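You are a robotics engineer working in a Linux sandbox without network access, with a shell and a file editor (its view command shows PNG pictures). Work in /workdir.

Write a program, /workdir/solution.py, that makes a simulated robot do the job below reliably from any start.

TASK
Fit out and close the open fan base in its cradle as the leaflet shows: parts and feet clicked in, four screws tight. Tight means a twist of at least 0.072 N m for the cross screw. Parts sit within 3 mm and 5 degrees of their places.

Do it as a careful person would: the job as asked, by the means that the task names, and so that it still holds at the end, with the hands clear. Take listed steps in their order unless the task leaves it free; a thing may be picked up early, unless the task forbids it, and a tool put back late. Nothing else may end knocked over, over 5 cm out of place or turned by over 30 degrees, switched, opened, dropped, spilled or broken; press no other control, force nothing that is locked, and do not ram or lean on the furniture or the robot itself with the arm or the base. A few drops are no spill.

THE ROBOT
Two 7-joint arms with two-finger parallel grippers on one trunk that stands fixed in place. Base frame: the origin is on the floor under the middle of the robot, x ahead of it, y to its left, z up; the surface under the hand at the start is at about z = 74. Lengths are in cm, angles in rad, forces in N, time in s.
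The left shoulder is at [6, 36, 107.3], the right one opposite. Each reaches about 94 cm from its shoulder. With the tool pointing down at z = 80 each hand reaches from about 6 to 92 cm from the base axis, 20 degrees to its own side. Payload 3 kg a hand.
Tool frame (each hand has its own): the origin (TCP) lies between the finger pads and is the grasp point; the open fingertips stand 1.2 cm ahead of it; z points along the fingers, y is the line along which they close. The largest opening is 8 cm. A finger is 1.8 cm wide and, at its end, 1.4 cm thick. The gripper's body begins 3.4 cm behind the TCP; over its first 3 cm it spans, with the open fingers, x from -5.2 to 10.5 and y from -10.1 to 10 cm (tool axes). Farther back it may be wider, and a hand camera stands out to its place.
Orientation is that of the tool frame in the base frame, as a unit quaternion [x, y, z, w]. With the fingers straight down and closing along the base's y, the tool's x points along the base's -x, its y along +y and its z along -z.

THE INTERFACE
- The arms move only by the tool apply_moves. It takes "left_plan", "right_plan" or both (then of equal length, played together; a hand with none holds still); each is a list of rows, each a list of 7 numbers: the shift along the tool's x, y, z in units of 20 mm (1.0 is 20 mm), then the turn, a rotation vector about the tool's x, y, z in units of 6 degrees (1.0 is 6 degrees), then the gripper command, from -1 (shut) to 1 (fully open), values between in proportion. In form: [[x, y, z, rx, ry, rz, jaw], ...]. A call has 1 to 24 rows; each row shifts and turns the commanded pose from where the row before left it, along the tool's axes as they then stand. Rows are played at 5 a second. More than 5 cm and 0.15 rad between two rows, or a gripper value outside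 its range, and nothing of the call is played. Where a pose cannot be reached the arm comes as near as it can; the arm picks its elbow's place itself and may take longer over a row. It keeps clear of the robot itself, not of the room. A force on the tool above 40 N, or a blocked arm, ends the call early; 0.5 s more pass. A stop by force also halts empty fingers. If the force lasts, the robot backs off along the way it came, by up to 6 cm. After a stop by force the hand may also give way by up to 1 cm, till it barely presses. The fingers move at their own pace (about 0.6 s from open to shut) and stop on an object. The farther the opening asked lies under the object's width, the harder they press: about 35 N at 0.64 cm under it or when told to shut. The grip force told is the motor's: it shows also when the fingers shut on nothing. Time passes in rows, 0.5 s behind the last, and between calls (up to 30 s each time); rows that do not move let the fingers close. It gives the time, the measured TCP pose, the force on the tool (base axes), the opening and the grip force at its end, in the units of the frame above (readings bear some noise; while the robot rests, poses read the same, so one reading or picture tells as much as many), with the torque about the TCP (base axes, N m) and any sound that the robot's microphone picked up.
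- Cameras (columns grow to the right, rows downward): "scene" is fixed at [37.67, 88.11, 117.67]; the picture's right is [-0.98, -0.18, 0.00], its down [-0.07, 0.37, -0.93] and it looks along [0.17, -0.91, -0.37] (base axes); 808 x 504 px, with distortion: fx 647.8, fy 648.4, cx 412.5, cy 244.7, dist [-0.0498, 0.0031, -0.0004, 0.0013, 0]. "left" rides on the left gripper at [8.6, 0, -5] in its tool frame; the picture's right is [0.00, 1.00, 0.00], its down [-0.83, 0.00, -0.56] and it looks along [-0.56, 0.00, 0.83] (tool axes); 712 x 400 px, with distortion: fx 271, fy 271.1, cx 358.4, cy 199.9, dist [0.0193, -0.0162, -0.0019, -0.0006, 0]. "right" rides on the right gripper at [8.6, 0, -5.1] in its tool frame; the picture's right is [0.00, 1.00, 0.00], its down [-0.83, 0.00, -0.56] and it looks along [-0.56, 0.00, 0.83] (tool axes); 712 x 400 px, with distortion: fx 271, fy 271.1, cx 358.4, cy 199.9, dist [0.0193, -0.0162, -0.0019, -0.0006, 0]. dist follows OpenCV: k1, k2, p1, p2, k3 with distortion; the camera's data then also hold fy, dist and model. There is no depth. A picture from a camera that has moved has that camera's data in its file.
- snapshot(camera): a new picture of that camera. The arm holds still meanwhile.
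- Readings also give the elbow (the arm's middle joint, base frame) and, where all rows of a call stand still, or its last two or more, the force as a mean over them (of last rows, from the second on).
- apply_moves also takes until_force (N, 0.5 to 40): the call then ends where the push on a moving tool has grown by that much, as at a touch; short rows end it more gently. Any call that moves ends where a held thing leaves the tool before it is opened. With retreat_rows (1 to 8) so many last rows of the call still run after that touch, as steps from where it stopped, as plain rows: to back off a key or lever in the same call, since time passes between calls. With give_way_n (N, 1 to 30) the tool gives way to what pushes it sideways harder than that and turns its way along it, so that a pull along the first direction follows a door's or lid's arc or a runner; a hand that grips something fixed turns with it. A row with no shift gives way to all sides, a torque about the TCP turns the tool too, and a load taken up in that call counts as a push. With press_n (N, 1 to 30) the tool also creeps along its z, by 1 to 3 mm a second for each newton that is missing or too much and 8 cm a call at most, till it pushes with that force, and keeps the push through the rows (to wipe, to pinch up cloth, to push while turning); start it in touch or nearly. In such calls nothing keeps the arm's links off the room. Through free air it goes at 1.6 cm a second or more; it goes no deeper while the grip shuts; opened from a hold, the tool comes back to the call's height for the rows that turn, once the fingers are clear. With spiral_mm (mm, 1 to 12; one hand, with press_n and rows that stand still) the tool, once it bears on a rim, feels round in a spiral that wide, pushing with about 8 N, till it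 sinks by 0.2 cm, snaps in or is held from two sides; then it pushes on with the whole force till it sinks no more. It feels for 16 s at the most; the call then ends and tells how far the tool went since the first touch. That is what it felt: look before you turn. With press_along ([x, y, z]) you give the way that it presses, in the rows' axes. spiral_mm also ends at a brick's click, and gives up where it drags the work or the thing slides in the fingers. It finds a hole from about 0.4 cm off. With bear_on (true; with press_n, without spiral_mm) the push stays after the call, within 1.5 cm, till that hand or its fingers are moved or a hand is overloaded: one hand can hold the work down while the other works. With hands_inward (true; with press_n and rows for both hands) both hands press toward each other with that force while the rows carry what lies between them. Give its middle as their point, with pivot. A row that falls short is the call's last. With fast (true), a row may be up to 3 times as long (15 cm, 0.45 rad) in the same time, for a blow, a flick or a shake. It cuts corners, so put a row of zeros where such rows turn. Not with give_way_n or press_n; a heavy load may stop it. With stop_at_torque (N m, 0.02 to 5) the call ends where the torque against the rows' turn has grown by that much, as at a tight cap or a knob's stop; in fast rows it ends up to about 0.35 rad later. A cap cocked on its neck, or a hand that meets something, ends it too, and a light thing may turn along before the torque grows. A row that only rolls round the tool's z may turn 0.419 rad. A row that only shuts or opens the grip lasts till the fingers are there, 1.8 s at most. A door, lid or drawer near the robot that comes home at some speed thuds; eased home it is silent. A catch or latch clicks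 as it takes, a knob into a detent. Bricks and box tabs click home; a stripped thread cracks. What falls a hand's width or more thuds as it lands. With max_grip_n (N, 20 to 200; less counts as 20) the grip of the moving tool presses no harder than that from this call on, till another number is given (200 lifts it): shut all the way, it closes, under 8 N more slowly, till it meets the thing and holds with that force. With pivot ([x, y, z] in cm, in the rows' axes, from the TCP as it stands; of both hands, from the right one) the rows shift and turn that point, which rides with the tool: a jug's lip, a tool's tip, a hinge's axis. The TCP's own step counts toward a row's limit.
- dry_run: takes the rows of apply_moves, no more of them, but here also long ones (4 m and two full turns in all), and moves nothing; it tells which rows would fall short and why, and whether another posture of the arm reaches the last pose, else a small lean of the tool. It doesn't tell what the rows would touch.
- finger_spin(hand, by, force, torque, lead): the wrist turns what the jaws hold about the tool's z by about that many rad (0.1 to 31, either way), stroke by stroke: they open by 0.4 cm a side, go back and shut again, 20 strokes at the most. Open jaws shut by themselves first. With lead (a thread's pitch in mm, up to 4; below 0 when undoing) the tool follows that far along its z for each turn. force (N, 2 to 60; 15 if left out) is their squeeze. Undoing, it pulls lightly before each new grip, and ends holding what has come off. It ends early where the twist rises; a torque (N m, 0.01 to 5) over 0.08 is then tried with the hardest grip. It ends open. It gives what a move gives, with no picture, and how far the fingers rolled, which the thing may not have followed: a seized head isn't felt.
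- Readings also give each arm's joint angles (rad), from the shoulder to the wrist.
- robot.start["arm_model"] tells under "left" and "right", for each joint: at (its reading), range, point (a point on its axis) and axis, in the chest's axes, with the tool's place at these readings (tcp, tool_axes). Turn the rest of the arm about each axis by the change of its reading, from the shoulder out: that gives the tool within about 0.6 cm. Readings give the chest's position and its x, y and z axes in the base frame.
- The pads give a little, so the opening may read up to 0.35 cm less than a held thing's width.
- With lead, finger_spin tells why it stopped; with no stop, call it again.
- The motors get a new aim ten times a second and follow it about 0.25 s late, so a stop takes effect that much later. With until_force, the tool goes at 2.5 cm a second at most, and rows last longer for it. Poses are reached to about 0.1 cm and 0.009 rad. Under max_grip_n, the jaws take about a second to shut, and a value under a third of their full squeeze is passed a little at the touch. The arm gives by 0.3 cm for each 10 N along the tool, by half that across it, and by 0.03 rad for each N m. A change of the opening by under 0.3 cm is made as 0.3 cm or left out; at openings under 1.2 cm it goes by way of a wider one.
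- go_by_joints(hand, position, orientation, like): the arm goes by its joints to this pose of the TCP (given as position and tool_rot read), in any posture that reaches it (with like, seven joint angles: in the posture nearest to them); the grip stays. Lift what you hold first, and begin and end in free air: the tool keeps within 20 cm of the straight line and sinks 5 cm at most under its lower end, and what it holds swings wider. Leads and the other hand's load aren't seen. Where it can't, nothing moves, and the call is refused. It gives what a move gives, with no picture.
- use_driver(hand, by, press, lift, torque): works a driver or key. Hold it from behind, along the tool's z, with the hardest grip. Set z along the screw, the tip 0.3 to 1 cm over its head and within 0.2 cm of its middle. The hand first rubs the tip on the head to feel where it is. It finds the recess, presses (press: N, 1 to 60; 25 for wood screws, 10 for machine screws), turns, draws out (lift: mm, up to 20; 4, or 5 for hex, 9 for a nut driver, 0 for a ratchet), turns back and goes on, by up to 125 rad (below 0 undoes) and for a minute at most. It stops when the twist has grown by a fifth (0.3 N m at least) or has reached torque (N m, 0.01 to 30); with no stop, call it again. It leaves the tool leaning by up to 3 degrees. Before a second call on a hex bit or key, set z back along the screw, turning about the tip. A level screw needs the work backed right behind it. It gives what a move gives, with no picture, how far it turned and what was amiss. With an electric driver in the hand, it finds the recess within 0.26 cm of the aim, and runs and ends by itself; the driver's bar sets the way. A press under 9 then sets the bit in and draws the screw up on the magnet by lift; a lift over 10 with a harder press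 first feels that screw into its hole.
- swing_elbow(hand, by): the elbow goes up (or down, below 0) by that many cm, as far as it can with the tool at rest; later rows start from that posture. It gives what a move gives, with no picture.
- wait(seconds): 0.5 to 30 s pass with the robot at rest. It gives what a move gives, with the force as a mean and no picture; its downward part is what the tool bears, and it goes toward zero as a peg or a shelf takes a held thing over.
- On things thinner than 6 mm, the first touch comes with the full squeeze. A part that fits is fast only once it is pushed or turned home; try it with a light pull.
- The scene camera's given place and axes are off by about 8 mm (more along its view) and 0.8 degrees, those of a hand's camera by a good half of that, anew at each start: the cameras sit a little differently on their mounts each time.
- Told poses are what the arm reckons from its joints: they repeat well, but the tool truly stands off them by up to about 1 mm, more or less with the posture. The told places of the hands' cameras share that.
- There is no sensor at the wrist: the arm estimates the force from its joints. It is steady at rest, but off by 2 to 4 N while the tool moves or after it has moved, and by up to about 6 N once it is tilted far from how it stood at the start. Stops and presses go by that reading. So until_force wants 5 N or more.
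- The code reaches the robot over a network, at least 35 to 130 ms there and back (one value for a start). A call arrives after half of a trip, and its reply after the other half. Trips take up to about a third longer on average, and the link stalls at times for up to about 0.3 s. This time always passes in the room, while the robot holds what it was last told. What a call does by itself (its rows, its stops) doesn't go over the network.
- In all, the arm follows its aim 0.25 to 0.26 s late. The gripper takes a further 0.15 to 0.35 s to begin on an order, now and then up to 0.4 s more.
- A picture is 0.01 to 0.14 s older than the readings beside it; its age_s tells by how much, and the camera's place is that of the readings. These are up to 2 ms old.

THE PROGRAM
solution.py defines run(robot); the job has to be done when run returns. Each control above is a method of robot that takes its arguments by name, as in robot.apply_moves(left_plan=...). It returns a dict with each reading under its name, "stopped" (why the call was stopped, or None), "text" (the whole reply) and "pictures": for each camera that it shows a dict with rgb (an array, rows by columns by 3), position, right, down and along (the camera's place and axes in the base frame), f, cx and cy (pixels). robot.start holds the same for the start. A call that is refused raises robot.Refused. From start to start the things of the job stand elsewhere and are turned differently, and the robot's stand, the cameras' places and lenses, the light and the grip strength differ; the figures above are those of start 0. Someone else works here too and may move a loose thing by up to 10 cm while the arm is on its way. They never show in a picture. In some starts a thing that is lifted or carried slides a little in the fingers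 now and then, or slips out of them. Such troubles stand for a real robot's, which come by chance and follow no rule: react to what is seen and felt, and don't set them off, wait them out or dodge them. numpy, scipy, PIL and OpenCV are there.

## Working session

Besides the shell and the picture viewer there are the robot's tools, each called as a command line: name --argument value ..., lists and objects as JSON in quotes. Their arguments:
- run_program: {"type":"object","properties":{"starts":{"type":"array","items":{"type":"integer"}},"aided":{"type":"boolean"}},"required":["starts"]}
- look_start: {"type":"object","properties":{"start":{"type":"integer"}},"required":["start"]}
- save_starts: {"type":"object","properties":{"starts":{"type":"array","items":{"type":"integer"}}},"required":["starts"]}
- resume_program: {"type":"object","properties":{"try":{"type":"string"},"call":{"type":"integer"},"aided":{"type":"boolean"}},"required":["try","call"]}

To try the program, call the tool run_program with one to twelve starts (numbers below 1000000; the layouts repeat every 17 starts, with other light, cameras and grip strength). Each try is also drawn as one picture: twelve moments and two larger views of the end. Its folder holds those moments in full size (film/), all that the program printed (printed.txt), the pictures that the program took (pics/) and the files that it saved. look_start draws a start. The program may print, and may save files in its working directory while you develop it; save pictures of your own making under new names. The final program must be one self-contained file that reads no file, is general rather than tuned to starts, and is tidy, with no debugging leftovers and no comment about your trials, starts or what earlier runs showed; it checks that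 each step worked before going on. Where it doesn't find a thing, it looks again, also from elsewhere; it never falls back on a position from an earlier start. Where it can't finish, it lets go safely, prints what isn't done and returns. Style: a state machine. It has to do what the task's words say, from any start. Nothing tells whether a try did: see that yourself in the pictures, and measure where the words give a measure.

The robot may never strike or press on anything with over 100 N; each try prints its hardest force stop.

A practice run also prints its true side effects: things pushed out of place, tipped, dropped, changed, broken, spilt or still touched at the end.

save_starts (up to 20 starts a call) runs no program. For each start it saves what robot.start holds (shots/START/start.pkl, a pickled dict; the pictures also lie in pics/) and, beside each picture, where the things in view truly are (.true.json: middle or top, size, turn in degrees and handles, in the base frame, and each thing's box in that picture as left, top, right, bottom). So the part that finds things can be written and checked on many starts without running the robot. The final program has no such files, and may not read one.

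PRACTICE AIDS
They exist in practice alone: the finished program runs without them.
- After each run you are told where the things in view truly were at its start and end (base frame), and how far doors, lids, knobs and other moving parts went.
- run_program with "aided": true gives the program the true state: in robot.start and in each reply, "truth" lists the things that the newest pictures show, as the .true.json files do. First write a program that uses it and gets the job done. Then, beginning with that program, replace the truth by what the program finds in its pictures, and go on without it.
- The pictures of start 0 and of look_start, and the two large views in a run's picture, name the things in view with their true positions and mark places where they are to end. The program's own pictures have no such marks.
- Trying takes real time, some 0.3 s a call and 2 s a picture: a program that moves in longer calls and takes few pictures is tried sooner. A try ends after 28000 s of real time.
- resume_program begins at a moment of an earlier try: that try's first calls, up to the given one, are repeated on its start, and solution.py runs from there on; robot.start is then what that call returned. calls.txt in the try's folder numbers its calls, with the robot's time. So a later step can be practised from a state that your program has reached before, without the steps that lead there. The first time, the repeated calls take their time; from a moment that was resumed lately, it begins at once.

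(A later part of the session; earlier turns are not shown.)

```bash
cd /workdir/dev/src; cat 60_job.py
```

```text
# ---------------------------------------------------------------------------------- the job

STOCK = {PLATE: 1, DRIVER: 1, CAPACITOR: 1, TERMINAL: 1, SWITCH: 1, FOOT: 3, SCREW: 4}
# The parts in the leaflet's order: the mouth of each pocket, the yaws at which the part may sit
# in it, and the hand's yaw against the part that takes it by its narrow sides.
POCKETS = {CAPACITOR: ((0, 5.6, 77.8), [0], 90), SWITCH: ((0, -0.4, 77.8), [0, 180], 90),
           TERMINAL: ((0, -5.9, 77.8), [0, 180], 0)}
SCREW_LOOSE, SCREW_DOWN, FOOT_HOME = 79.9, 79.42, 80.4       # heights of their middles
HEAD_ABOVE_RIM, PITCH = 0.31, 0.08                           # of a seated screw; of its thread
TWIST = 0.24                                                 # N m, well above what is asked and the reading's noise
MOST_FAILURES, MOST_STEPS = 6, 90


class Job(Bench):
    """The state machine. Each state does one step and checks it; next_state reads off what is left."""

    def __init__(self, robot):
        super().__init__(robot)
        self.tours = 0
        self.ruled_out = []                                  # sightings that a close look did not bear out
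        self.screws = ['out'] * len(SCREW_HOLES)             # then 'loose', 'down' and 'tight'
        self.driver_pick = None                              # how the screwdriver was first taken from its place
        self.bad_spots = []                                  # where it could not be turned in the fingers
        self.failures = collections.Counter()                # of each state, in a row

    def lacking(self, shape):
        return STOCK[shape] - self.count(shape) - len(self.loose(shape))

    def next_step(self):
        """The leaflet's next step, and the shape of the loose thing that it needs."""
        for shape in POCKETS:
            if not self.count(shape):
                return self.fit_part, shape
        if not self.count(PLATE):
            return self.fit_plate, PLATE
        if 'loose' in self.screws:
            return self.run_down, None
        if 'out' in self.screws:
            return self.set_screw, SCREW
        if 'down' in self.screws:
            return (self.take_driver, DRIVER) if self.failures[self.tighten] < MOST_FAILURES else (None, None)
        if self.count(FOOT) < STOCK[FOOT]:
            return self.fit_foot, FOOT
        return None, None

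    def next_state(self):
        step, shape = self.next_step()
        if not self.cradle:
            return self.find_cradle
        if self.carrier and self.carrier.load.shape is DRIVER:
            x, y, z = self.carrier.load.pose.inv()(PADS)
            return self.tighten if step == self.take_driver and np.hypot(x, y) < 0.9 and z < 7.6 else self.return_driver
        if self.carrier:
            return self.put_back
        if step and self.doubted:
            return self.check_neighbour
        if step and any(map(self.lacking, STOCK)) and (self.failures[self.search] < 3 or (shape and not self.loose(shape))):
            return self.search
        return self.make_room if self.blocker else step

    def find_cradle(self):
        cradle, score = find_cradle([arm.shoot() for arm in self.arms])
        if score < 0.45:
            for arm in self.arms:
                arm.go(np.array([55.0, 16 * arm.sign, arm.pos[2] + 2]))
            raise Trouble('the cradle was not seen')
        self.cradle = self.base = cradle

    def tour(self):
        """Both hands look over the bench, each time from a little elsewhere; at first this calibrates the cameras."""
        aside = ring(2.5 * min(self.tours, 1), 0, 5)[2 * self.tours % 5]
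        self.tours += 1
        views = []
        for arm in sorted(self.arms[::-1], key=lambda arm: arm.parked):
            own = [self.look(arm, *station(arm, self.cradle.moved(aside), *stop)) for stop in TOURS[arm.side]]
            if not arm.cradle:
                cradle, base, good = calibrate(arm, own, self.cradle)
                if good < 25:
                    arm.mount = Pose()
                    raise Trouble(f'the {arm.side} camera did not make out the cradle')
                self.cradle, self.base, arm.cradle = cradle, base, cradle
            views += own
        return views

    def search(self):
        """Looks for the things that lack: round the place where one was lost, else over the whole bench."""
        views, yaws = [], [70 * self.tours]
        for _ in range(0 if self.lost is None else 2):
            views += self.look_closely(self.lost + UP * (1 - self.ground().gap(self.lost)), self.ground(), 1.5, yaws)
        if not views or self.failures[self.search]:
            views += self.tour()
        views = [view.in_frame(view.arm.cradle @ self.cradle.inv()) for view in views]
        survey = Survey(views, self.cradle, self.ground([]), self.lost)
        for shape in filter(self.lacking, STOCK):
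            found = survey.find(shape, self.lacking(shape), self.support(shape), self.others(), self.ruled_out)
            for thing in found[:self.lacking(shape) + 3]:
                if not self.lacking(shape) or any(other.covers(thing.pose.p, 0.3) for other in self.others()):
                    continue
                if (thing.score > SURE and self.lost is None) or self.inspect(thing):
                    self.things.append(thing)
                else:
                    self.ruled_out.append(thing)
        if any(map(self.lacking, STOCK)):
            raise Trouble('not found: ' + ', '.join(shape.name for shape in filter(self.lacking, STOCK)))
        self.lost = None

    def check_neighbour(self):
        self.confirm(self.doubted.pop())

    def make_room(self):
        thing, self.blocker = self.blocker, None
        self.shift(self.confirm(thing))

    def put_back(self):
        arm = self.carrier
        racks = arm.load.shape is SCREW and arm.pick.lean is not None and not self.failures[self.put_back]
        move = self.plan_racking([arm.pick], self.ground()) if racks else None
        if move:
            return self.rack(move)
        self.set_down(arm, arm.pick.pos, arm.pick.angles)

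    def fit_part(self):
        shape = self.next_step()[1]
        place, yaws, spin = POCKETS[shape]
        part = self.fetch(shape)
        picks = [pick for pick in self.picks(part) if pick.spin % 180 == spin]
        move = plan_move(picks, self.ground_round(part), shape, self.base([place]) - 0.8 * UP, yaws, most_lean=33)
        if not move:
            return self.shift(part)
        arm, mouth = move.pick.arm, Pose(place, move.turn)
        self.measure_base(arm, move.angles)
        self.take(part, move.pick)
        for _ in range(3):
            arm.load = follow_load(arm.load, self.sight(arm, self.base @ mouth, 1.2, 0.55))
            if self.offer(arm, self.base @ mouth) > 0.2:
                arm.push_home()
            if arm.clicked:
                self.fitted.append(Thing(shape, self.base.inv() @ arm.tool @ arm.load.pose))
                return arm.release()
            arm.rise(2.5)
            self.measure_base(arm, move.angles)
        raise Trouble(f'the {shape.name} did not click in')

    def fit_plate(self):
        plate, lid = self.loose(PLATE)[0], Thing(PLATE, self.base)
        for thing in self.things:
            corners = thing.pose(thing.shape.corners)
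            if thing.shape.small and (lid.covers(thing.pose.p, 0.4) or any(plate.covers(p, 0.6) for p in corners)):
                self.blocker = thing
                return
        self.confirm(plate)
        move = plan_move(self.picks(plate), self.ground_round(plate), PLATE, self.base([PLATE_TOP * UP]),
                         [self.base.yaw], most_lean=33)
        if not move:
            return self.shift(plate)
        arm = move.pick.arm
        self.measure_base(arm, move.angles)
        self.take(plate, move.pick)
        for nudge in NUDGES:
            arm.load = follow_load(arm.load, self.sight(arm, self.base.moved(RIM_TOP * UP), 1.2, 0.0))
            if self.offer(arm, self.base.moved(RIM_TOP * UP), nudge) > 0.16:
                break
            arm.rise(1.0)
        self.let_go(arm)
        seen = recheck(PLATE, self.look_at_ends(arm, move.angles, 7, 13), self.things.pop().pose, (0.3, 0.3, 0.1, 1.5, 1.5, 2))
        if seen.pose(PLATE_EDGE)[:, 2].max() > RIM_TOP + 0.02:
            self.things.append(seen)
            self.take(seen, move.pick._replace(pos=seen.pose(move.pick.hold.inv().p), angles=move.angles))
            arm.pick = move.pick
            raise Trouble('the plate did not sink into the rim')
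        self.base = Pose.level(*seen.pose.p[:2], seen.pose.yaw)
        self.fitted.append(Thing(PLATE, Pose(PLATE_TOP * UP)))

    def fill_hole(self, shape, holes, height, most_lean, depth):
        """Brings a loose screw or foot into one of the plate's holes, or first into a better lie."""
        thing = self.fetch(shape)
        tips = self.base(self.free_holes(holes) * [1, 1, 0] + height * UP + shape.tip)
        move = plan_move(self.picks(thing), self.ground_round(thing), shape, tips, most_lean=most_lean)
        if not move:
            return self.shift(thing)
        index = apart(self.base(holes), move.spot).argmin()
        self.take(thing, move.pick)
        self.stick_in(move.pick.arm, holes[index] + PLATE_TOP * UP, move.turn, depth)
        self.fitted.append(Thing(shape, Pose(holes[index] + height * UP)))
        if shape is SCREW:
            self.screws[index] = 'loose'
        move.pick.arm.release()

    def set_screw(self):
        self.fill_hole(SCREW, SCREW_HOLES, SCREW_LOOSE, 30, 0.22)

    def fit_foot(self):
        self.fill_hole(FOOT, FOOT_HOLES, FOOT_HOME, 24, 0.12)

    def find_head(self, view, index, height):
        """The middle of a screw that stands in its hole."""
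        self.track_base([view])
        expected = self.base @ Pose(SCREW_HOLES[index] + height * UP)
        seen = recheck(SCREW_HEAD, [view], expected, (0.12, 0.12, 0.01, 0.1, 0.1, 0.1))
        return seen.pose.p if seen.score > 0.3 else expected.p

    def run_down(self):
        """Spins a loose screw down with the fingertips, which ride just above the rim, and feels how high it stands."""
        index, screw = self.screws.index('loose'), self.fitted[-1]
        pos = self.base(SCREW_HOLES[index] + (RIM_TOP + 3.7) * UP)
        arm = max(self.arms, key=lambda arm: min(arm.posture(pos, np.zeros(3))[0], 3) - arm.parked)
        self.travel(arm, pos, np.zeros(3), 1.8)
        head = self.find_head(arm.shoot(), index, screw.pose.p[2])
        arm.settle(at_height(head, RIM_TOP + 2.4), arm.angles)
        arm.touch(1.8)
        rim = arm.tool.p[2]
        start = heading(pos - arm.shoulder) + arm.twist_range.mean() + STROKE / 2
        for _ in range(3):
            arm.settle(at_height(head, rim + 0.14), arm.angles * [1, 0, 0])
            for _ in range(int(np.clip((screw.pose.p[2] - SCREW_DOWN) / PITCH * 360 / STROKE + 1, 2, 9))):
                if not arm.stroke(start):
                    break
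            arm.rise(1.2)
            arm.go(arm.pos, np.zeros(3))
            arm.grip(0.0)
            arm.touch(1.6)
            proud = arm.tool.p[2] - rim - HEAD_ABOVE_RIM
            screw.pose = Pose(SCREW_HOLES[index] + (SCREW_DOWN + max(proud, 0)) * UP)
            arm.rise(1.2)
            if proud < -0.22:
                self.screws[index], self.lost = 'out', head
                self.fitted.remove(screw)
                raise Trouble('a screw has left its hole')
            if proud < 0.05:
                self.screws[index] = 'down'
                return
            arm.grip(1.8)
        raise Trouble('a screw did not go down')

    def show_driver(self, arm, tip, yaw):
        """Holds the screwdriver upright with its tip at a point, and sees how it sits in the fingers."""
        angles = np.array([yaw, arm.lean, 0])
        view = self.look(arm, tip - hand_rot(angles) @ arm.load.pose(DRIVER.tip), angles)
        arm.load = follow_driver(arm.load, view)
        if arm.load.score < 0.3:
            raise Trouble('the screwdriver was not made out in the fingers')
        return view

    def swivel(self, arm, lean):
        """Lets a wall hold the screwdriver's tip, and turns the hand about its pads to another pitch."""
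        spot, yaw = plan_swivel(arm, self.cradle, self.ground(), self.things, lean, self.bad_spots)
        self.bad_spots.append(spot)
        self.show_driver(arm, spot + 3.5 * UP, yaw)
        if abs(arm.lean - arm.angles[1]) > 12:
            return
        angles = np.array([yaw, arm.lean, 0])
        pos = spot + BIT_POINT * UP - hand_rot(angles) @ arm.load.pose(DRIVER.tip)
        arm.go(pos + 3 * UP, angles, step=2.0)
        if not arm.touch(4.2) or arm.pos[2] > pos[2] + 0.9:
            raise Trouble('the screwdriver did not meet the bench')
        toward = rot('Z', yaw) @ [np.sign(lean - arm.lean), 0, 0]
        pads = arm.tool(PADS) + 0.3 * UP + toward
        steps = lattice([yaw], span(arm.lean, lean, 3), [0])
        arm.go(arm.pos + 0.3 * UP)
        arm.follow([(pads - hand_rot(step) @ PADS, step) for step in steps], step=0.4)
        arm.load.pose = Pose(PADS, rot('Y', lean - arm.lean)) @ Pose(-PADS) @ arm.load.pose
        arm.rise(3.0)
        self.show_driver(arm, arm.tip, yaw)
        if abs(arm.lean - lean) > 8:
            raise Trouble('the screwdriver did not turn in the fingers')
        self.bad_spots.pop()

    def take_driver(self):
        driver = self.fetch(DRIVER)
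        above = self.base(SCREW_HOLES + (PLATE_TOP + 20) * UP)
        picks = self.picks(driver, arms=[arm for arm in self.arms if arm.posture(above, np.zeros(3))[0].min() > 0.5])
        if not picks:
            self.blame_neighbour(driver)
        pick = min(picks, key=lambda pick: pick.cost + abs(pick.lean) / 60 + (pick.lean > 0))
        self.take(driver, pick)
        if not self.driver_pick or self.driver_pick.arm is not pick.arm:
            self.driver_pick = pick

    def tighten(self):
        """Sets the bit on a seated screw and turns till it has dropped into the cross and the twist has risen."""
        arm, index = self.carrier, self.screws.index('down')
        if abs(arm.lean) > 8:
            return self.swivel(arm, 0)
        hole = self.base(SCREW_HOLES[index] + PLATE_TOP * UP)
        yaw = heading(hole - arm.shoulder) + arm.twist_range.mean() + 110 - 20 * (self.failures[self.tighten] % 3)
        spots, clutter = self.plain_spots(hole, yaw, 1.0)
        view = self.show_driver(arm, spots[clutter.argmin()] + rot('Z', yaw) @ [-1.0, 0, 2.8], yaw)
        if abs(arm.lean) > 8:
            return
        bit = recheck(BIT, [view.in_frame(view.tool)], arm.load.pose, (0.35, 0.1, 0.01, 0.01, 0.01, 0.01))
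        arm.load.pose = bit.pose if bit.score > 0.25 else arm.load.pose
        head = self.find_head(view, index, SCREW_DOWN)
        arm.settle(*arm.placing(Pose(head + 2.1 * UP, rot('Z', (arm.tool @ arm.load.pose).yaw))))
        if not arm.touch(2.2, force=5):
            raise Trouble('the screwdriver did not meet a screw')
        twists, tip = [0.0] * 3, arm.load.pose(DRIVER.tip).tolist()
        while np.mean(twists[-3:]) < TWIST and arm.posture(arm.pos, arm.angles)[1] > 12 and len(twists) < 36:
            arm.press(9, 2, turn=-3 * arm.tool.R[2], pivot=tip)
            twists.append(arm.read('moment')[2])
        arm.press(5, 2, turn=3.5 * arm.tool.R[2], pivot=tip)
        arm.rise(3.0, step=1.0)
        if np.mean(twists[-3:]) < TWIST:
            raise Trouble('the screwdriver did not get a screw tight')
        self.screws[index] = 'tight'

    def return_driver(self):
        """Lays the screwdriver down where it was, tip first."""
        arm = self.carrier
        arm.pick = pick = self.driver_pick
        lean = pick.lean - 10 * np.sign(pick.lean)
        if abs(arm.lean - lean) > 8:
            return self.swivel(arm, lean)
        shifts = lattice([0], span(-1.5, 1.5, 0.5), [0])
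        angles = np.tile(pick.angles, (len(shifts), 1))
        cost = np.minimum(pose_cost(arm, self.ground(), pick.pos + shifts, angles, pick.opening), 99) + apart(shifts, 0) / 4
        self.set_down(arm, pick.pos + shifts[cost.argmin()], pick.angles)

    def recover(self, trouble):
        """Frees the hands after a failed step."""
        for arm in self.arms:
            if isinstance(trouble, Slip) and arm.load:
                self.lost, arm.load = arm.tool(arm.load.pose.p), None
            if not arm.parked:
                arm.sync()
                if not arm.load and arm.jaw == 0:
                    arm.grip(arm.width + 1.2)
                arm.rise(2.0)

    def attempt(self, action, *arguments):
        """Runs an action. Gives the trouble that it met, if any."""
        try:
            action(*arguments)
        except (Trouble, self.robot.Refused) as trouble:
            print(f'{action.__name__}: {trouble}')
            return trouble
        return None

    def report(self):
        left = [f'the {shape.name} is not in' for shape in [*POCKETS, PLATE] if not self.count(shape)]
        left += [f'a screw is {stage}, not tight' for stage in self.screws if stage != 'tight']
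        left += ['a foot is not in'] * (STOCK[FOOT] - self.count(FOOT))
        print('Not done: ' + '; '.join(left) if left else 'Done: parts, plate and feet are in and the screws are tight.')

    def run(self):
        for _ in range(MOST_STEPS):
            state = self.next_state()
            if state is None or self.failures[state] >= MOST_FAILURES:
                break
            trouble = self.attempt(state)
            self.failures[state] = self.failures[state] + 1 if trouble else 0
            if trouble:
                self.attempt(self.recover, trouble)
        arm = self.carrier
        if arm:
            self.attempt(self.set_down, arm, arm.pick.pos, arm.pick.angles)
        for arm in self.arms if self.cradle else ():
            self.attempt(self.park, arm)
        self.report()


def run(robot):
    Job(robot).run()
```

```bash
cd /workdir/dev; cat off.py rec.py t24.py two.sh mk.sh; cat t29.py; ls ../runs | tail -30
```

```text
import glob,pickle,numpy as np,types,json,cv2,time,sys,os
for f in sorted(glob.glob('/workdir/dev/src/*.py')): exec(compile(open(f).read(),f,'exec'))
from lay import things
np.set_printoptions(precision=2,suppress=True,linewidth=200)
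def save(f,img): cv2.imwrite(f,np.ascontiguousarray(np.clip(img,0,255).astype(np.uint8)[...,::-1]))
def tile(ims,cols,f='/tmp/a.png'):
    h=max(i.shape[0] for i in ims); w=max(i.shape[1] for i in ims)
    out=np.zeros((h*-(-len(ims)//cols),w*cols,3),np.uint8)
    for k,i in enumerate(ims): out[k//cols*h:k//cols*h+i.shape[0],k%cols*w:k%cols*w+i.shape[1]]=np.clip(i,0,255)
    save(f,out)
def start_views(s):
    rb=types.SimpleNamespace(start=pickle.load(open(f'/workdir/shots/{s}/start.pkl','rb')))
    A={h:Arm(rb,h) for h in('left','right')}
    return A,[View(rb.start['pictures'][h],A[h]) for h in A]
def load_pic(f):
    d=json.load(open(f[:-4]+'.json')); d['rgb']=cv2.imread(f)[...,::-1]; return d
def load_run(d):
    """-> arms, views (each with .tag, .file)"""
    d=d if d.startswith('/') else glob.glob(f'/workdir/runs/{d}')[0]
    s=int(d.split('start')[-1])
    A,_=start_views(s%17)
    L=pickle.load(open(d+'/views.pkl','rb'))
    fs=[f for f in sorted(glob.glob(d+'/pics/*.png'),key=lambda f:int(os.path.basename(f).split('_')[0])) if not os.path.basename(f).startswith('000') and 'scene' not in f]
    V=[]
    for l,f in zip(L,fs):
        a=A[l['side']]; a.reply=l['reply']; a.skew=l.get('skew',a.skew); v=View(load_pic(f),a); v.tag=l['tag']; v.file=f; v.log=l
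        assert np.linalg.norm(v.told.p-l['told'])<.2,(f,v.told.p,l['told'])
        a.mount=Pose().moved(l['mount'][:3],l['mount'][3:]); V.append(v)
    return A,V
DATA={int(d.split('start')[-1]):d for d in glob.glob('/workdir/runs/02[01]_start*')}
def load_cal(s):
    A,V=load_run(DATA[s]); cal=pickle.load(open('/workdir/dev/cal.pkl','rb'))
    for h,a in A.items(): a.mount=Pose().moved(cal[s,h][0][:3],cal[s,h][0][3:]); a.cradle=Pose(*cal[s,h][1:3]); a.base=Pose(*cal[s,h][3:5])
    return A,V
def crop(v,c,r=2.0,n=200,draw=(),col=((255,0,0),(0,255,255),(255,255,0),(255,0,255))):
    p=v.project(np.array(c,float)); R=r*v.scale(np.array(c,float)); k=n/(2*R)
    M=np.array([[k,0,n/2-k*p[0]],[0,k,n/2-k*p[1]]])
    im=np.clip(cv2.warpAffine(v.image,M,(n,n),flags=cv2.INTER_CUBIC),0,255).astype(np.uint8).copy()
    for P,cc in zip(draw,col*9):
        for q in (np.asarray(P).reshape(-1,2)-p)*k+n/2: cv2.circle(im,tuple(np.round(q*8).astype(int).tolist()),5,cc,-1,cv2.LINE_AA,3)
    return im
def label(im,t): cv2.putText(im,str(t),(2,12),0,.42,(255,255,255),1,cv2.LINE_AA); return im
def views_of(d):
    A,V=load_run(d); return A,{v.log['n']:v for v in V}
SH={s.name:s for s in STOCK}
def load_state(run,n):
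    s=int(run.split('start')[-1]); rb=types.SimpleNamespace(start=pickle.load(open(f'/workdir/shots/{s%17}/start.pkl','rb')))
    J=Job.__new__(Job); Bench.__init__(J,rb); memo={}
    class U(pickle.Unpickler):
        def persistent_load(s,i):
            if i[0]=='t':
                t=memo.setdefault(i[1],Thing.__new__(Thing)); t.__dict__.update(i[2]); return t
            return SH[i[1]] if i[0]=='s' else J.arms[i[1]=='right'] if i[0]=='a' else Pose(i[1],np.array(i[2])) if i[0]=='p' else (Pick if i[0]=='k' else Move)(*i[1])
    d,A=U(open(f'/workdir/runs/{run}/state{n}.pkl','rb')).load(); J.__dict__.update(d)
    for a,x in zip(J.arms,A): a.__dict__.update(x)
    return J
def some_views(run,keep):
    """views whose log entry passes keep(l), with the mounts of the run's end"""
    d=f'/workdir/runs/{run}'; A,_=start_views(int(run.split('start')[-1])%17); L=pickle.load(open(d+'/views.pkl','rb'))
    fs=[f for f in sorted(glob.glob(d+'/pics/*.png'),key=lambda f:int(os.path.basename(f).split('_')[0])) if not os.path.basename(f).startswith('000') and 'scene' not in f]
    V={}
    for l in L: A[l['side']].mount=Pose().moved(l['mount'][:3],l['mount'][3:])
    for i,(l,f) in enumerate(zip(L,fs)):
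        if keep(l) or i<2:
            a=A[l['side']]; a.reply=l['reply']; a.skew=l.get('skew',a.skew); v=View(load_pic(f),a); v.log=l; v.n=l['n']
            if keep(l): V[l['n']]=v
    return V
def load_of(v): n,p,R=v.log['load']; return Thing(SH[n],Pose(p,R))
def drawn(v,things,k=1):
    im=np.clip(v.image,0,255).astype(np.uint8).copy()
    for t,c in zip(things,((255,255,0),(0,255,255),(255,0,255))):
        for q in v.project(t.shape.outline(v,t.pose)[0]): cv2.circle(im,tuple(np.round(q*8).astype(int).tolist()),7,c,-1,cv2.LINE_AA,3)
    return im


# ---- dev recorder
import pickle as _pk, sys as _sys, time as _time, traceback as _tb
np.set_printoptions(precision=2,suppress=True,linewidth=200)
_LOG=[]; _F=[None]; _J=[None]; _N=[0]; _T=[0.]
def log(*a):
    if _F[0] is None: _F[0]=open('log.txt','w')
    print('%d t%.0f'%(_N[0],_T[0]),*['%.2f'%x if isinstance(x,float) else x for x in a],file=_F[0],flush=True)
def ps(p): return '%s r%s'%(p.p,Rotation.from_matrix(p.R).as_euler('ZYX',degrees=True).round(1))
def hs(p): return '%s z%s'%(p.p,np.degrees([np.arctan2(p.R[0,2],-p.R[2,2]),p.R[1,2]]).round(1))
def wrapm(cls,name,after,before=None):
    f=cls[name] if isinstance(cls,dict) else getattr(cls,name)
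    def g(*a,**k):
        if before: before(*a,**k)
        r=f(*a,**k)
        if after: after(r,*a,**k)
        return r
    g.__name__=name
    if isinstance(cls,dict): cls[name]=g
    else: setattr(cls,name,g)
def _shot(v,self):
    _N[0]+=1; v.n=_N[0]
    fr=_sys._getframe(2); names=[]
    while fr: names.append(fr.f_code.co_name); fr=fr.f_back
    J=_J[0]
    _LOG.append(dict(n=_N[0],side=self.side,tag=[n for n in names if n not in('g','<listcomp>','look')][:3],reply={k:x for k,x in self.reply.items() if k not in('pictures','text','arm_model','truth')},mount=np.r_[self.mount.p,Rotation.from_matrix(self.mount.R).as_rotvec()],skew=self.skew,told=v.told.p,jaw=self.jaw,
        load=self.load and (self.load.shape.name,self.load.pose.p,self.load.pose.R),base=J and J.base and (J.base.p,J.base.R),cradle=J and J.cradle and (J.cradle.p,J.cradle.R)))
    _pk.dump(_LOG,open('views.pkl','wb'))
wrapm(Arm,'shoot',_shot)
class _Robot:
    def __init__(s,r): s.r=r; s.start=dict(r.start); s.Refused=r.Refused; s.snapshot=r.snapshot
    def swing_elbow(s,**o):
        try: r=s.r.swing_elbow(**o)
        except Exception as e: log('  elbow refused',e); raise
        _N[0]+=1; log('  elbow',r[o['hand']+'_elbow']); return r
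    def apply_moves(s,**o):
        r=s.r.apply_moves(**o); _N[0]+=1; _T[0]=r['t']
        h=[l for l in r['text'].splitlines() if 'heard' in l or 'since the first' in l or 'out of reach' in l]
        if h or (r['stopped'] and ('until_force' not in o or 'left the' in r['stopped'])): log('  !',h,r['stopped'])
        return r
st=lambda a:'%s tcp %s tip %s F%s M%s w%.2f'%(a.side[0],a.tool.p,a.load and a.tip,a.read('force').round(1),a.read('moment'),a.width)
wrapm(Arm,'touch',lambda r,a,*x,**k:log('  touch',r,st(a)))
wrapm(Arm,'press',lambda r,a,*x,**k:log('  press',r,st(a)))
wrapm(Arm,'settle',lambda r,a,p,an:log('  settle',a.tool.p,'err',a.tool.p-p,np.round(an,1)))
wrapm(Arm,'roll',lambda r,a,t:t>0 and log('  roll',st(a)))
wrapm(Bench,'inspect',lambda r,b,t:log(' inspect',t.shape.name,r,ps(t.pose),'tilt %.0f'%t.pose.tilt))
wrapm(Bench,'track_base',lambda r,b,v:log(' base',[x.n for x in v],r,b.base.p[:2],'%.1f'%b.base.yaw))
wrapm(globals(),'plan_move',lambda m,*a,**k:log(' plan',_who(),m and '%s cost %.1f lean %s spin %d pick %s %s open %.1f hold %s -> %s %s tilt %.0f'%(m.pick.arm.side[0],m.cost,m.pick.lean,m.pick.spin,m.pick.pos,m.pick.angles.round(),m.pick.opening,m.pick.hold.p,m.spot.round(1),m.angles.round(),Pose(R=m.turn).tilt)))
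wrapm(Bench,'take',lambda r,b,t,p:log(' took',t.shape.name,p.arm.width,hs(p.arm.load.pose)))
wrapm(Bench,'offer',lambda r,b,a,m,*x,**k:log(' offer',m.p,'sunk',float(r)))
G_=globals()
wrapm(G_,'plan_swivel',lambda r,*a:log(' swivel',r,'to',a[-1]))
def _who(): return _sys._getframe(3).f_code.co_name
wrapm(G_,'locate',lambda r,s,v,*a,**k:k and log('  locate',[x.n for x in v],float(r.score)))
wrapm(G_,'recheck',lambda r,s,v,p,*a,**k:log('  recheck',_who(),[x.n for x in v],s.name,float(r.score),'d',r.pose.p-p.p,ps(r.pose)))
wrapm(G_,'follow_load',lambda r,l,v,*a,**k:log('  load',float(r.score),hs(l.pose),'->',hs(r.pose),'SLID' if np.linalg.norm(r.pose.p-l.pose.p)>.2 else ''))
wrapm(G_,'find_spot',lambda r,v,k,f,p,rad:_who() in('stick_in',) and log('  spot',v.n,k,None if r is None else r-f(p)))
wrapm(Survey,'find',lambda r,s,sh,n,*k:n and log(' found',sh.name,n,[(round(float(t.score),2),t.pose.p.round(1).tolist()) for t in r[:n+3]]))
_SH={s.name:s for s in STOCK}
class _P(_pk.Pickler):
    def persistent_id(s,o):
        if isinstance(o,Shape): return ('s',o.name)
        if isinstance(o,Arm): return ('a',o.side)
        if isinstance(o,Pose): return ('p',o.p.tolist(),o.R.tolist())
        if isinstance(o,Thing): return ('t',id(o),dict(o.__dict__))
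        if isinstance(o,Pick): return ('k',tuple(o))
        if isinstance(o,Move): return ('m',tuple(o))
def _state(J,state,*a):
    if a: return
    _J[0]=J; log('STATE',state.__name__,'cpu %.0f'%_time.process_time())
    d={k:v for k,v in J.__dict__.items() if k not in('arms','maps','failures','robot')}
    _P(open('state%d.pkl'%_N[0],'wb')).dump((d,[{k:v for k,v in a.__dict__.items() if k not in('robot','reply')} for a in J.arms]))
wrapm(Job,'attempt',None,_state)
wrapm(Job,'recover',None,lambda J,t:log('TROUBLE',t,[st(a) for a in J.arms if not a.parked]))
RESUME=MODE=None; SEED=0; CHANCE={'capacitor':.7,'switch':.7,'terminal block':.7,'plate':.7,'screw':.6,'screwdriver':1}
def run(robot):
    robot=_Robot(robot)
    try:
        if RESUME:
            s0=_pk.loads(__import__('base64').b64decode(RESUME[2])); robot.start={**s0,**{k:v for k,v in robot.start.items() if k!='pictures'}}
            import base64,io
            J=Job.__new__(Job); Bench.__init__(J,robot); J.failures=collections.Counter(); memo={}
            class U(_pk.Unpickler):
                def persistent_load(s,i):
                    if i[0]=='t':
                        t=memo.setdefault(i[1],Thing.__new__(Thing)); t.__dict__.update(i[2]); return t
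                    return _SH[i[1]] if i[0]=='s' else J.arms[i[1]=='right'] if i[0]=='a' else Pose(i[1],np.array(i[2])) if i[0]=='p' else (Pick if i[0]=='k' else Move)(*i[1])
            d,A=U(io.BytesIO(base64.b64decode(RESUME[1]))).load(); J.__dict__.update(d); _N[0]=RESUME[0]
            for a,x in zip(J.arms,A): a.__dict__.update(x)
        else: J=Job(robot)
        if MODE=='drop':
            rng=np.random.default_rng(int(1e4*robot.start['left_position'][0])+SEED); done=set()
            def doom(r,b,t,p):
                if t.shape is not FOOT and rng.random()<CHANCE[t.shape.name] and not(b.dropped and b.dropped[-1]==t.shape): p.arm.doomed=True; b.dropped.append(t.shape)
            wrapm(Bench,'take',doom); J.dropped=[]; play=Arm.play
            def dplay(a,rows,**o):
                if getattr(a,'doomed',0) and a.load and len(rows)>6:
                    a.doomed=False; k=int(rng.integers(1,len(rows)-3)); log(' DROP at row',k,'of',len(rows)); L=a.load; a.load=None
                    play(a,rows[:k]+[r[:6]+[min(a.width+2,8)] for r in rows[k:k+3]]+[[0]*6+[min(a.width+2,8)]]); a.sync(); a.rise(2); a.grip(0.0); a.load=L
                    raise Slip('dropped '+L.shape.name)
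                return play(a,rows,**o)
            Arm.play=dplay
            def run_down(s):
                s.screws[s.screws.index('loose')]='down'; s.dropped.append(None)
            def tighten(s):
                if abs(s.carrier.lean)>8: return s.swivel(s.carrier,0)
                s.screws=['tight']*4
            def fit_foot(s): s.fitted.append(Thing(FOOT,Pose()))
            Job.tighten=tighten; Job.run_down=run_down; Job.fit_foot=fit_foot; Job.lacking=lambda s,sh:max(0,STOCK[sh]-s.count(sh)-len(s.loose(sh))); G_['MOST_FAILURES']=3
        if MODE in('feet','onlyfeet'):
            for sh in list(POCKETS): del POCKETS[sh]
            J.screws=['down' if MODE=='feet' else 'tight']+['tight']*3
            def tighten(s):
                if abs(s.carrier.lean)>8: return s.swivel(s.carrier,0)
                s.screws=['tight']*4
            Job.tighten=tighten
        J.run(); log('END',[t.shape.name for t in J.fitted],J.screws); print('END',len(J.fitted),J.screws,'t %.0f'%_T[0])
    except Exception: log(_tb.format_exc()); print(_tb.format_exc()[-600:])
# screw survey over all recorded first tours
import sys; sys.path.insert(0,'/workdir/dev')
from off import *
def first_tour(run):
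    ns=sorted(int(os.path.basename(f)[5:-4]) for f in glob.glob(f'/workdir/runs/{run}/state*.pkl'))
    J=load_state(run,[n for n in ns if n>20][0])
    d=f'/workdir/runs/{run}'; L=pickle.load(open(d+'/views.pkl','rb'))
    fs=[f for f in sorted(glob.glob(d+'/pics/*.png'),key=lambda f:int(os.path.basename(f).split('_')[0])) if not os.path.basename(f).startswith('000') and 'scene' not in f]
    V=[]
    for l,f in list(zip(L,fs))[:14]:
        a=J.arms[l['side']=='right']; a.reply=l['reply']; v=View(load_pic(f),a); v.n=l['n']
        if l['tag'][0]=='tour': V.append(v)
    return J,[v.in_frame(v.arm.cradle@J.cradle.inv()) for v in V]
RUNS=sorted(os.path.basename(d) for d in glob.glob('/workdir/runs/0[23]*_start*') if int(os.path.basename(d)[:3])>=28 and glob.glob(d+'/state[3-9]*.pkl'))
if __name__=='__main__':
  for run in RUNS[int(sys.argv[1])::2]:
    J,V=first_tour(run); s=int(run.split('start')[-1])%17
    T=np.array([t['centre'] for t in things(s) if t['name']=='cross screw'])
    J.things=[t for t in J.things if t.shape is not SCREW]
    S=Survey(V,J.cradle,J.ground([]),None)
    P=[p for p in S.peaks(SCREW) if not any(t.covers(p,.3) for t in J.others())]
    F=S.find(SCREW,4,J.support(SCREW),J.others(),[])
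    out=[]
    for t in T:
        r=[i for i,p in enumerate(P) if apart(p,t)<1]; f=[(i,x.score) for i,x in enumerate(F) if apart(x.pose.p,t)<.7]
        out.append('%s/%s'%(r[0] if r else '-', '%d:%.2f'%f[0] if f else 'MISS'))
    print(run,s,out,'false',[('%.2f'%x.score,J.cradle.inv()(x.pose.p)[:2].round().tolist(),int(x.pose.tilt)) for x in F if apart(T,x.pose.p).min()>.7][:3],flush=True)
#!/bin/bash
export OMP_NUM_THREADS=1; (python $1 0 $2 $3 > /tmp/o1 2>&1 &  python $1 1 $2 $3 > /tmp/o2 2>&1; wait); cat /tmp/o1 /tmp/o2
#!/bin/bash
# mk.sh [final | RUNDIR CALL]
cd /workdir/dev
if [ "$1" = final ]; then cat src/*.py > ../solution.py; exit; fi
cat src/*.py rec.py > ../solution.py
if [ -n "$2" ]; then echo "RESUME=($2,'$(base64 -w0 ../runs/$1/state$2.pkl)','$(python -c "
import pickle,base64
s=pickle.load(open('/workdir/shots/0/start.pkl','rb'))
print(base64.b64encode(pickle.dumps({'arm_model':s['arm_model'],'chest position':s['chest position'],'pictures':{h:{'position':[0,0,0]} for h in('left','right')}})).decode())")')" >> ../solution.py; fi
python -c "exec(open('/workdir/solution.py').read())"
# collect close looks at screws -> /tmp/screws.pkl
import sys,re; sys.path.insert(0,'/workdir/dev')
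from off import *
def cases(name,runs):
  for run in runs:
    if not os.path.exists(f'/workdir/runs/{run}/views.pkl'): continue
    T=open(f'/workdir/runs/{run}/log.txt').read().splitlines(); C=[]; ns=None; s=0
    for l in T:
        m=re.search(r'locate (\[.*\]) (\S+)',l)
        if m:
            if eval(m.group(1))!=ns: s=0
            ns=eval(m.group(1)); s=max(s,float(m.group(2)))
        m=re.search(r'inspect (\D+) (True|False) \[(.*?)\] r\[(.*?)\]',l)
        if m and ns and m.group(1)==name: C.append((ns,s,m.group(2)=='True',Pose(np.array(m.group(3).split(),float),rot('ZYX',*np.array(m.group(4).split(),float)))))
        if m: ns=None
    yield run,C
RUNS=sorted(os.path.basename(d) for d in glob.glob('/workdir/runs/0[23]*') if int(os.path.basename(d)[:3])>=28)
if __name__=='__main__':
  ims=[]
  for run,C in cases('screw',RUNS):
    C=[c for c in C if c[2] and c[3].tilt>20]
    if not C: continue
    V=some_views(run,lambda l:any(l['n'] in c[0] for c in C))
    for ns,s,ok,P in C:
        for n in ns[:2]: ims.append(label(crop(V[n],P.p,1.5,135,[V[n].project(SCREW.outline(V[n],P)[0])[::2]] if n==ns[0] else []),'%s:%d %.2f'%(run[9:],n,s)))
  tile(ims,10)
026_start14
027_start14
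028_start0
028_start1
028_start2
028_start3
028_start4
028_start6
028_start7
028_start8
029_start18
029_start20
029_start21
029_start26
029_start28
029_start32
030_start17
030_start22
030_start24
030_start27
030_start29
030_start30
030_start31
030_start33
031_start34
031_start38
031_start39
031_start43
031_start45
031_start50
```

```bash
cd /workdir/dev; cat ed.py; cat t31.py t32.py t33.py | head -90; python lint.py
```

```text
def edit(p,*pairs):
    p='/workdir/dev/src/'+p; s=open(p).read()
    for a,b in pairs:
        assert s.count(a)==1,(p,s.count(a),a); s=s.replace(a,b)
    open(p,'w').write(s)
def between(p,a,b,new):
    p='/workdir/dev/src/'+p; s=open(p).read(); i=s.index(a); j=s.index(b,i+1) if b else len(s)
    open(p,'w').write(s[:i]+new+s[j:])
from off import *
for s in (0,1,2,3,8,11):
    A,VV=start_views(s); b=find_cradle(VV)[0].p.round()
    A,_=start_views(s); cr=Pose.level(b[0],b[1],0); g=Ground(cr,True)
    out=[]
    for h,a in A.items():
        above=cr(SCREW_HOLES+(PLATE_TOP+20)*UP)
        if a.posture(above,np.zeros(3))[0].min()<.5: continue
        for l0,l1 in((-87,0),(0,-79),(87,0),(0,79)):
            a.load=Thing(DRIVER,Pose(R=hand_rot([0,l0,0]).T)); a.reply=dict(a.reply); a.reply[h+'_width']=3.2
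            sp,y=plan_swivel(a,cr,g,[],l1); an=lattice([y],span(l0,l1,15),[0]); c=pose_cost(a,g,np.tile(sp+19*UP,(len(an),1)),an,3.2).mean()
            out.append('%s %.1f %s %d'%(h[0],c,(sp-cr.p)[:2].round().astype(int),y))
    print(s,b[:2],' | '.join(out))
from off import *
for run,ns in(('028_start8',(562,579,582)),('028_start3',(575,592,611,636,654,671)),('028_start1',range(640,700))):
  A,V=views_of(run); k=0
  for n in ns:
    if n in V and V[n].log['load'] and k<4:
        k+=1; l=V[n].log['load']; t=time.time(); L=Thing(DRIVER,Pose(l[1],l[2])); r=follow_load(L,V[n])
        le=lambda p:np.degrees(np.arctan2(-p.R[0,2],-p.R[2,2]))
        print(run,n,'lean %.0f -> %.1f'%(le(L.pose),le(r.pose)),'score %.2f'%r.score,r.pose.inv()(PADS),'%.1fs'%(time.time()-t))
from off import *
ims=[]
for run,n in(('028_start8',579),('028_start1',662),('028_start1',697)):
    A,V=views_of(run); v=V[n]; w=v.in_frame(v.tool)
    sh=lattice(span(-2,2,.1),[0],span(-1.5,1.5,.1)); res=[]
    for lean in range(-90,10,2):
        R=hand_rot([0,lean,0]).T; p=Pose(PADS-R@[0,0,6.3],R)
        sc=rate(DRIVER,[w],p,sh,1.0); q=refine(DRIVER,[w],p.moved(sh[sc.argmax()]),(.3,.05,.3,.2,1,.3),reaches=(3,2,2,1.5)); res.append((rate(DRIVER,[w],q)[0],lean,sc.max(),q))
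    print(run,n,hand_angles(v.tool.R,0),' '.join('%d:%.2f/%.2f'%(l,s0,s) for s,l,s0,q in res if s>.3))
    s,l,s0,q=max(res,key=lambda r:r[0]); print(q.inv()(PADS))
    im=np.clip(v.image,0,255).astype(np.uint8).copy()
    P,_,_=DRIVER.outline(w,q)
    for x,ok in zip(w.project(P),w.shows(P)): cv2.circle(im,tuple(x.round().astype(int).tolist()),1,(0,255,0) if ok else (0,0,255),-1)
    ims.append(im[:,150:560])
tile(ims,3)
1892 lines; long: [1111, 1130, 1189, 1695]
```

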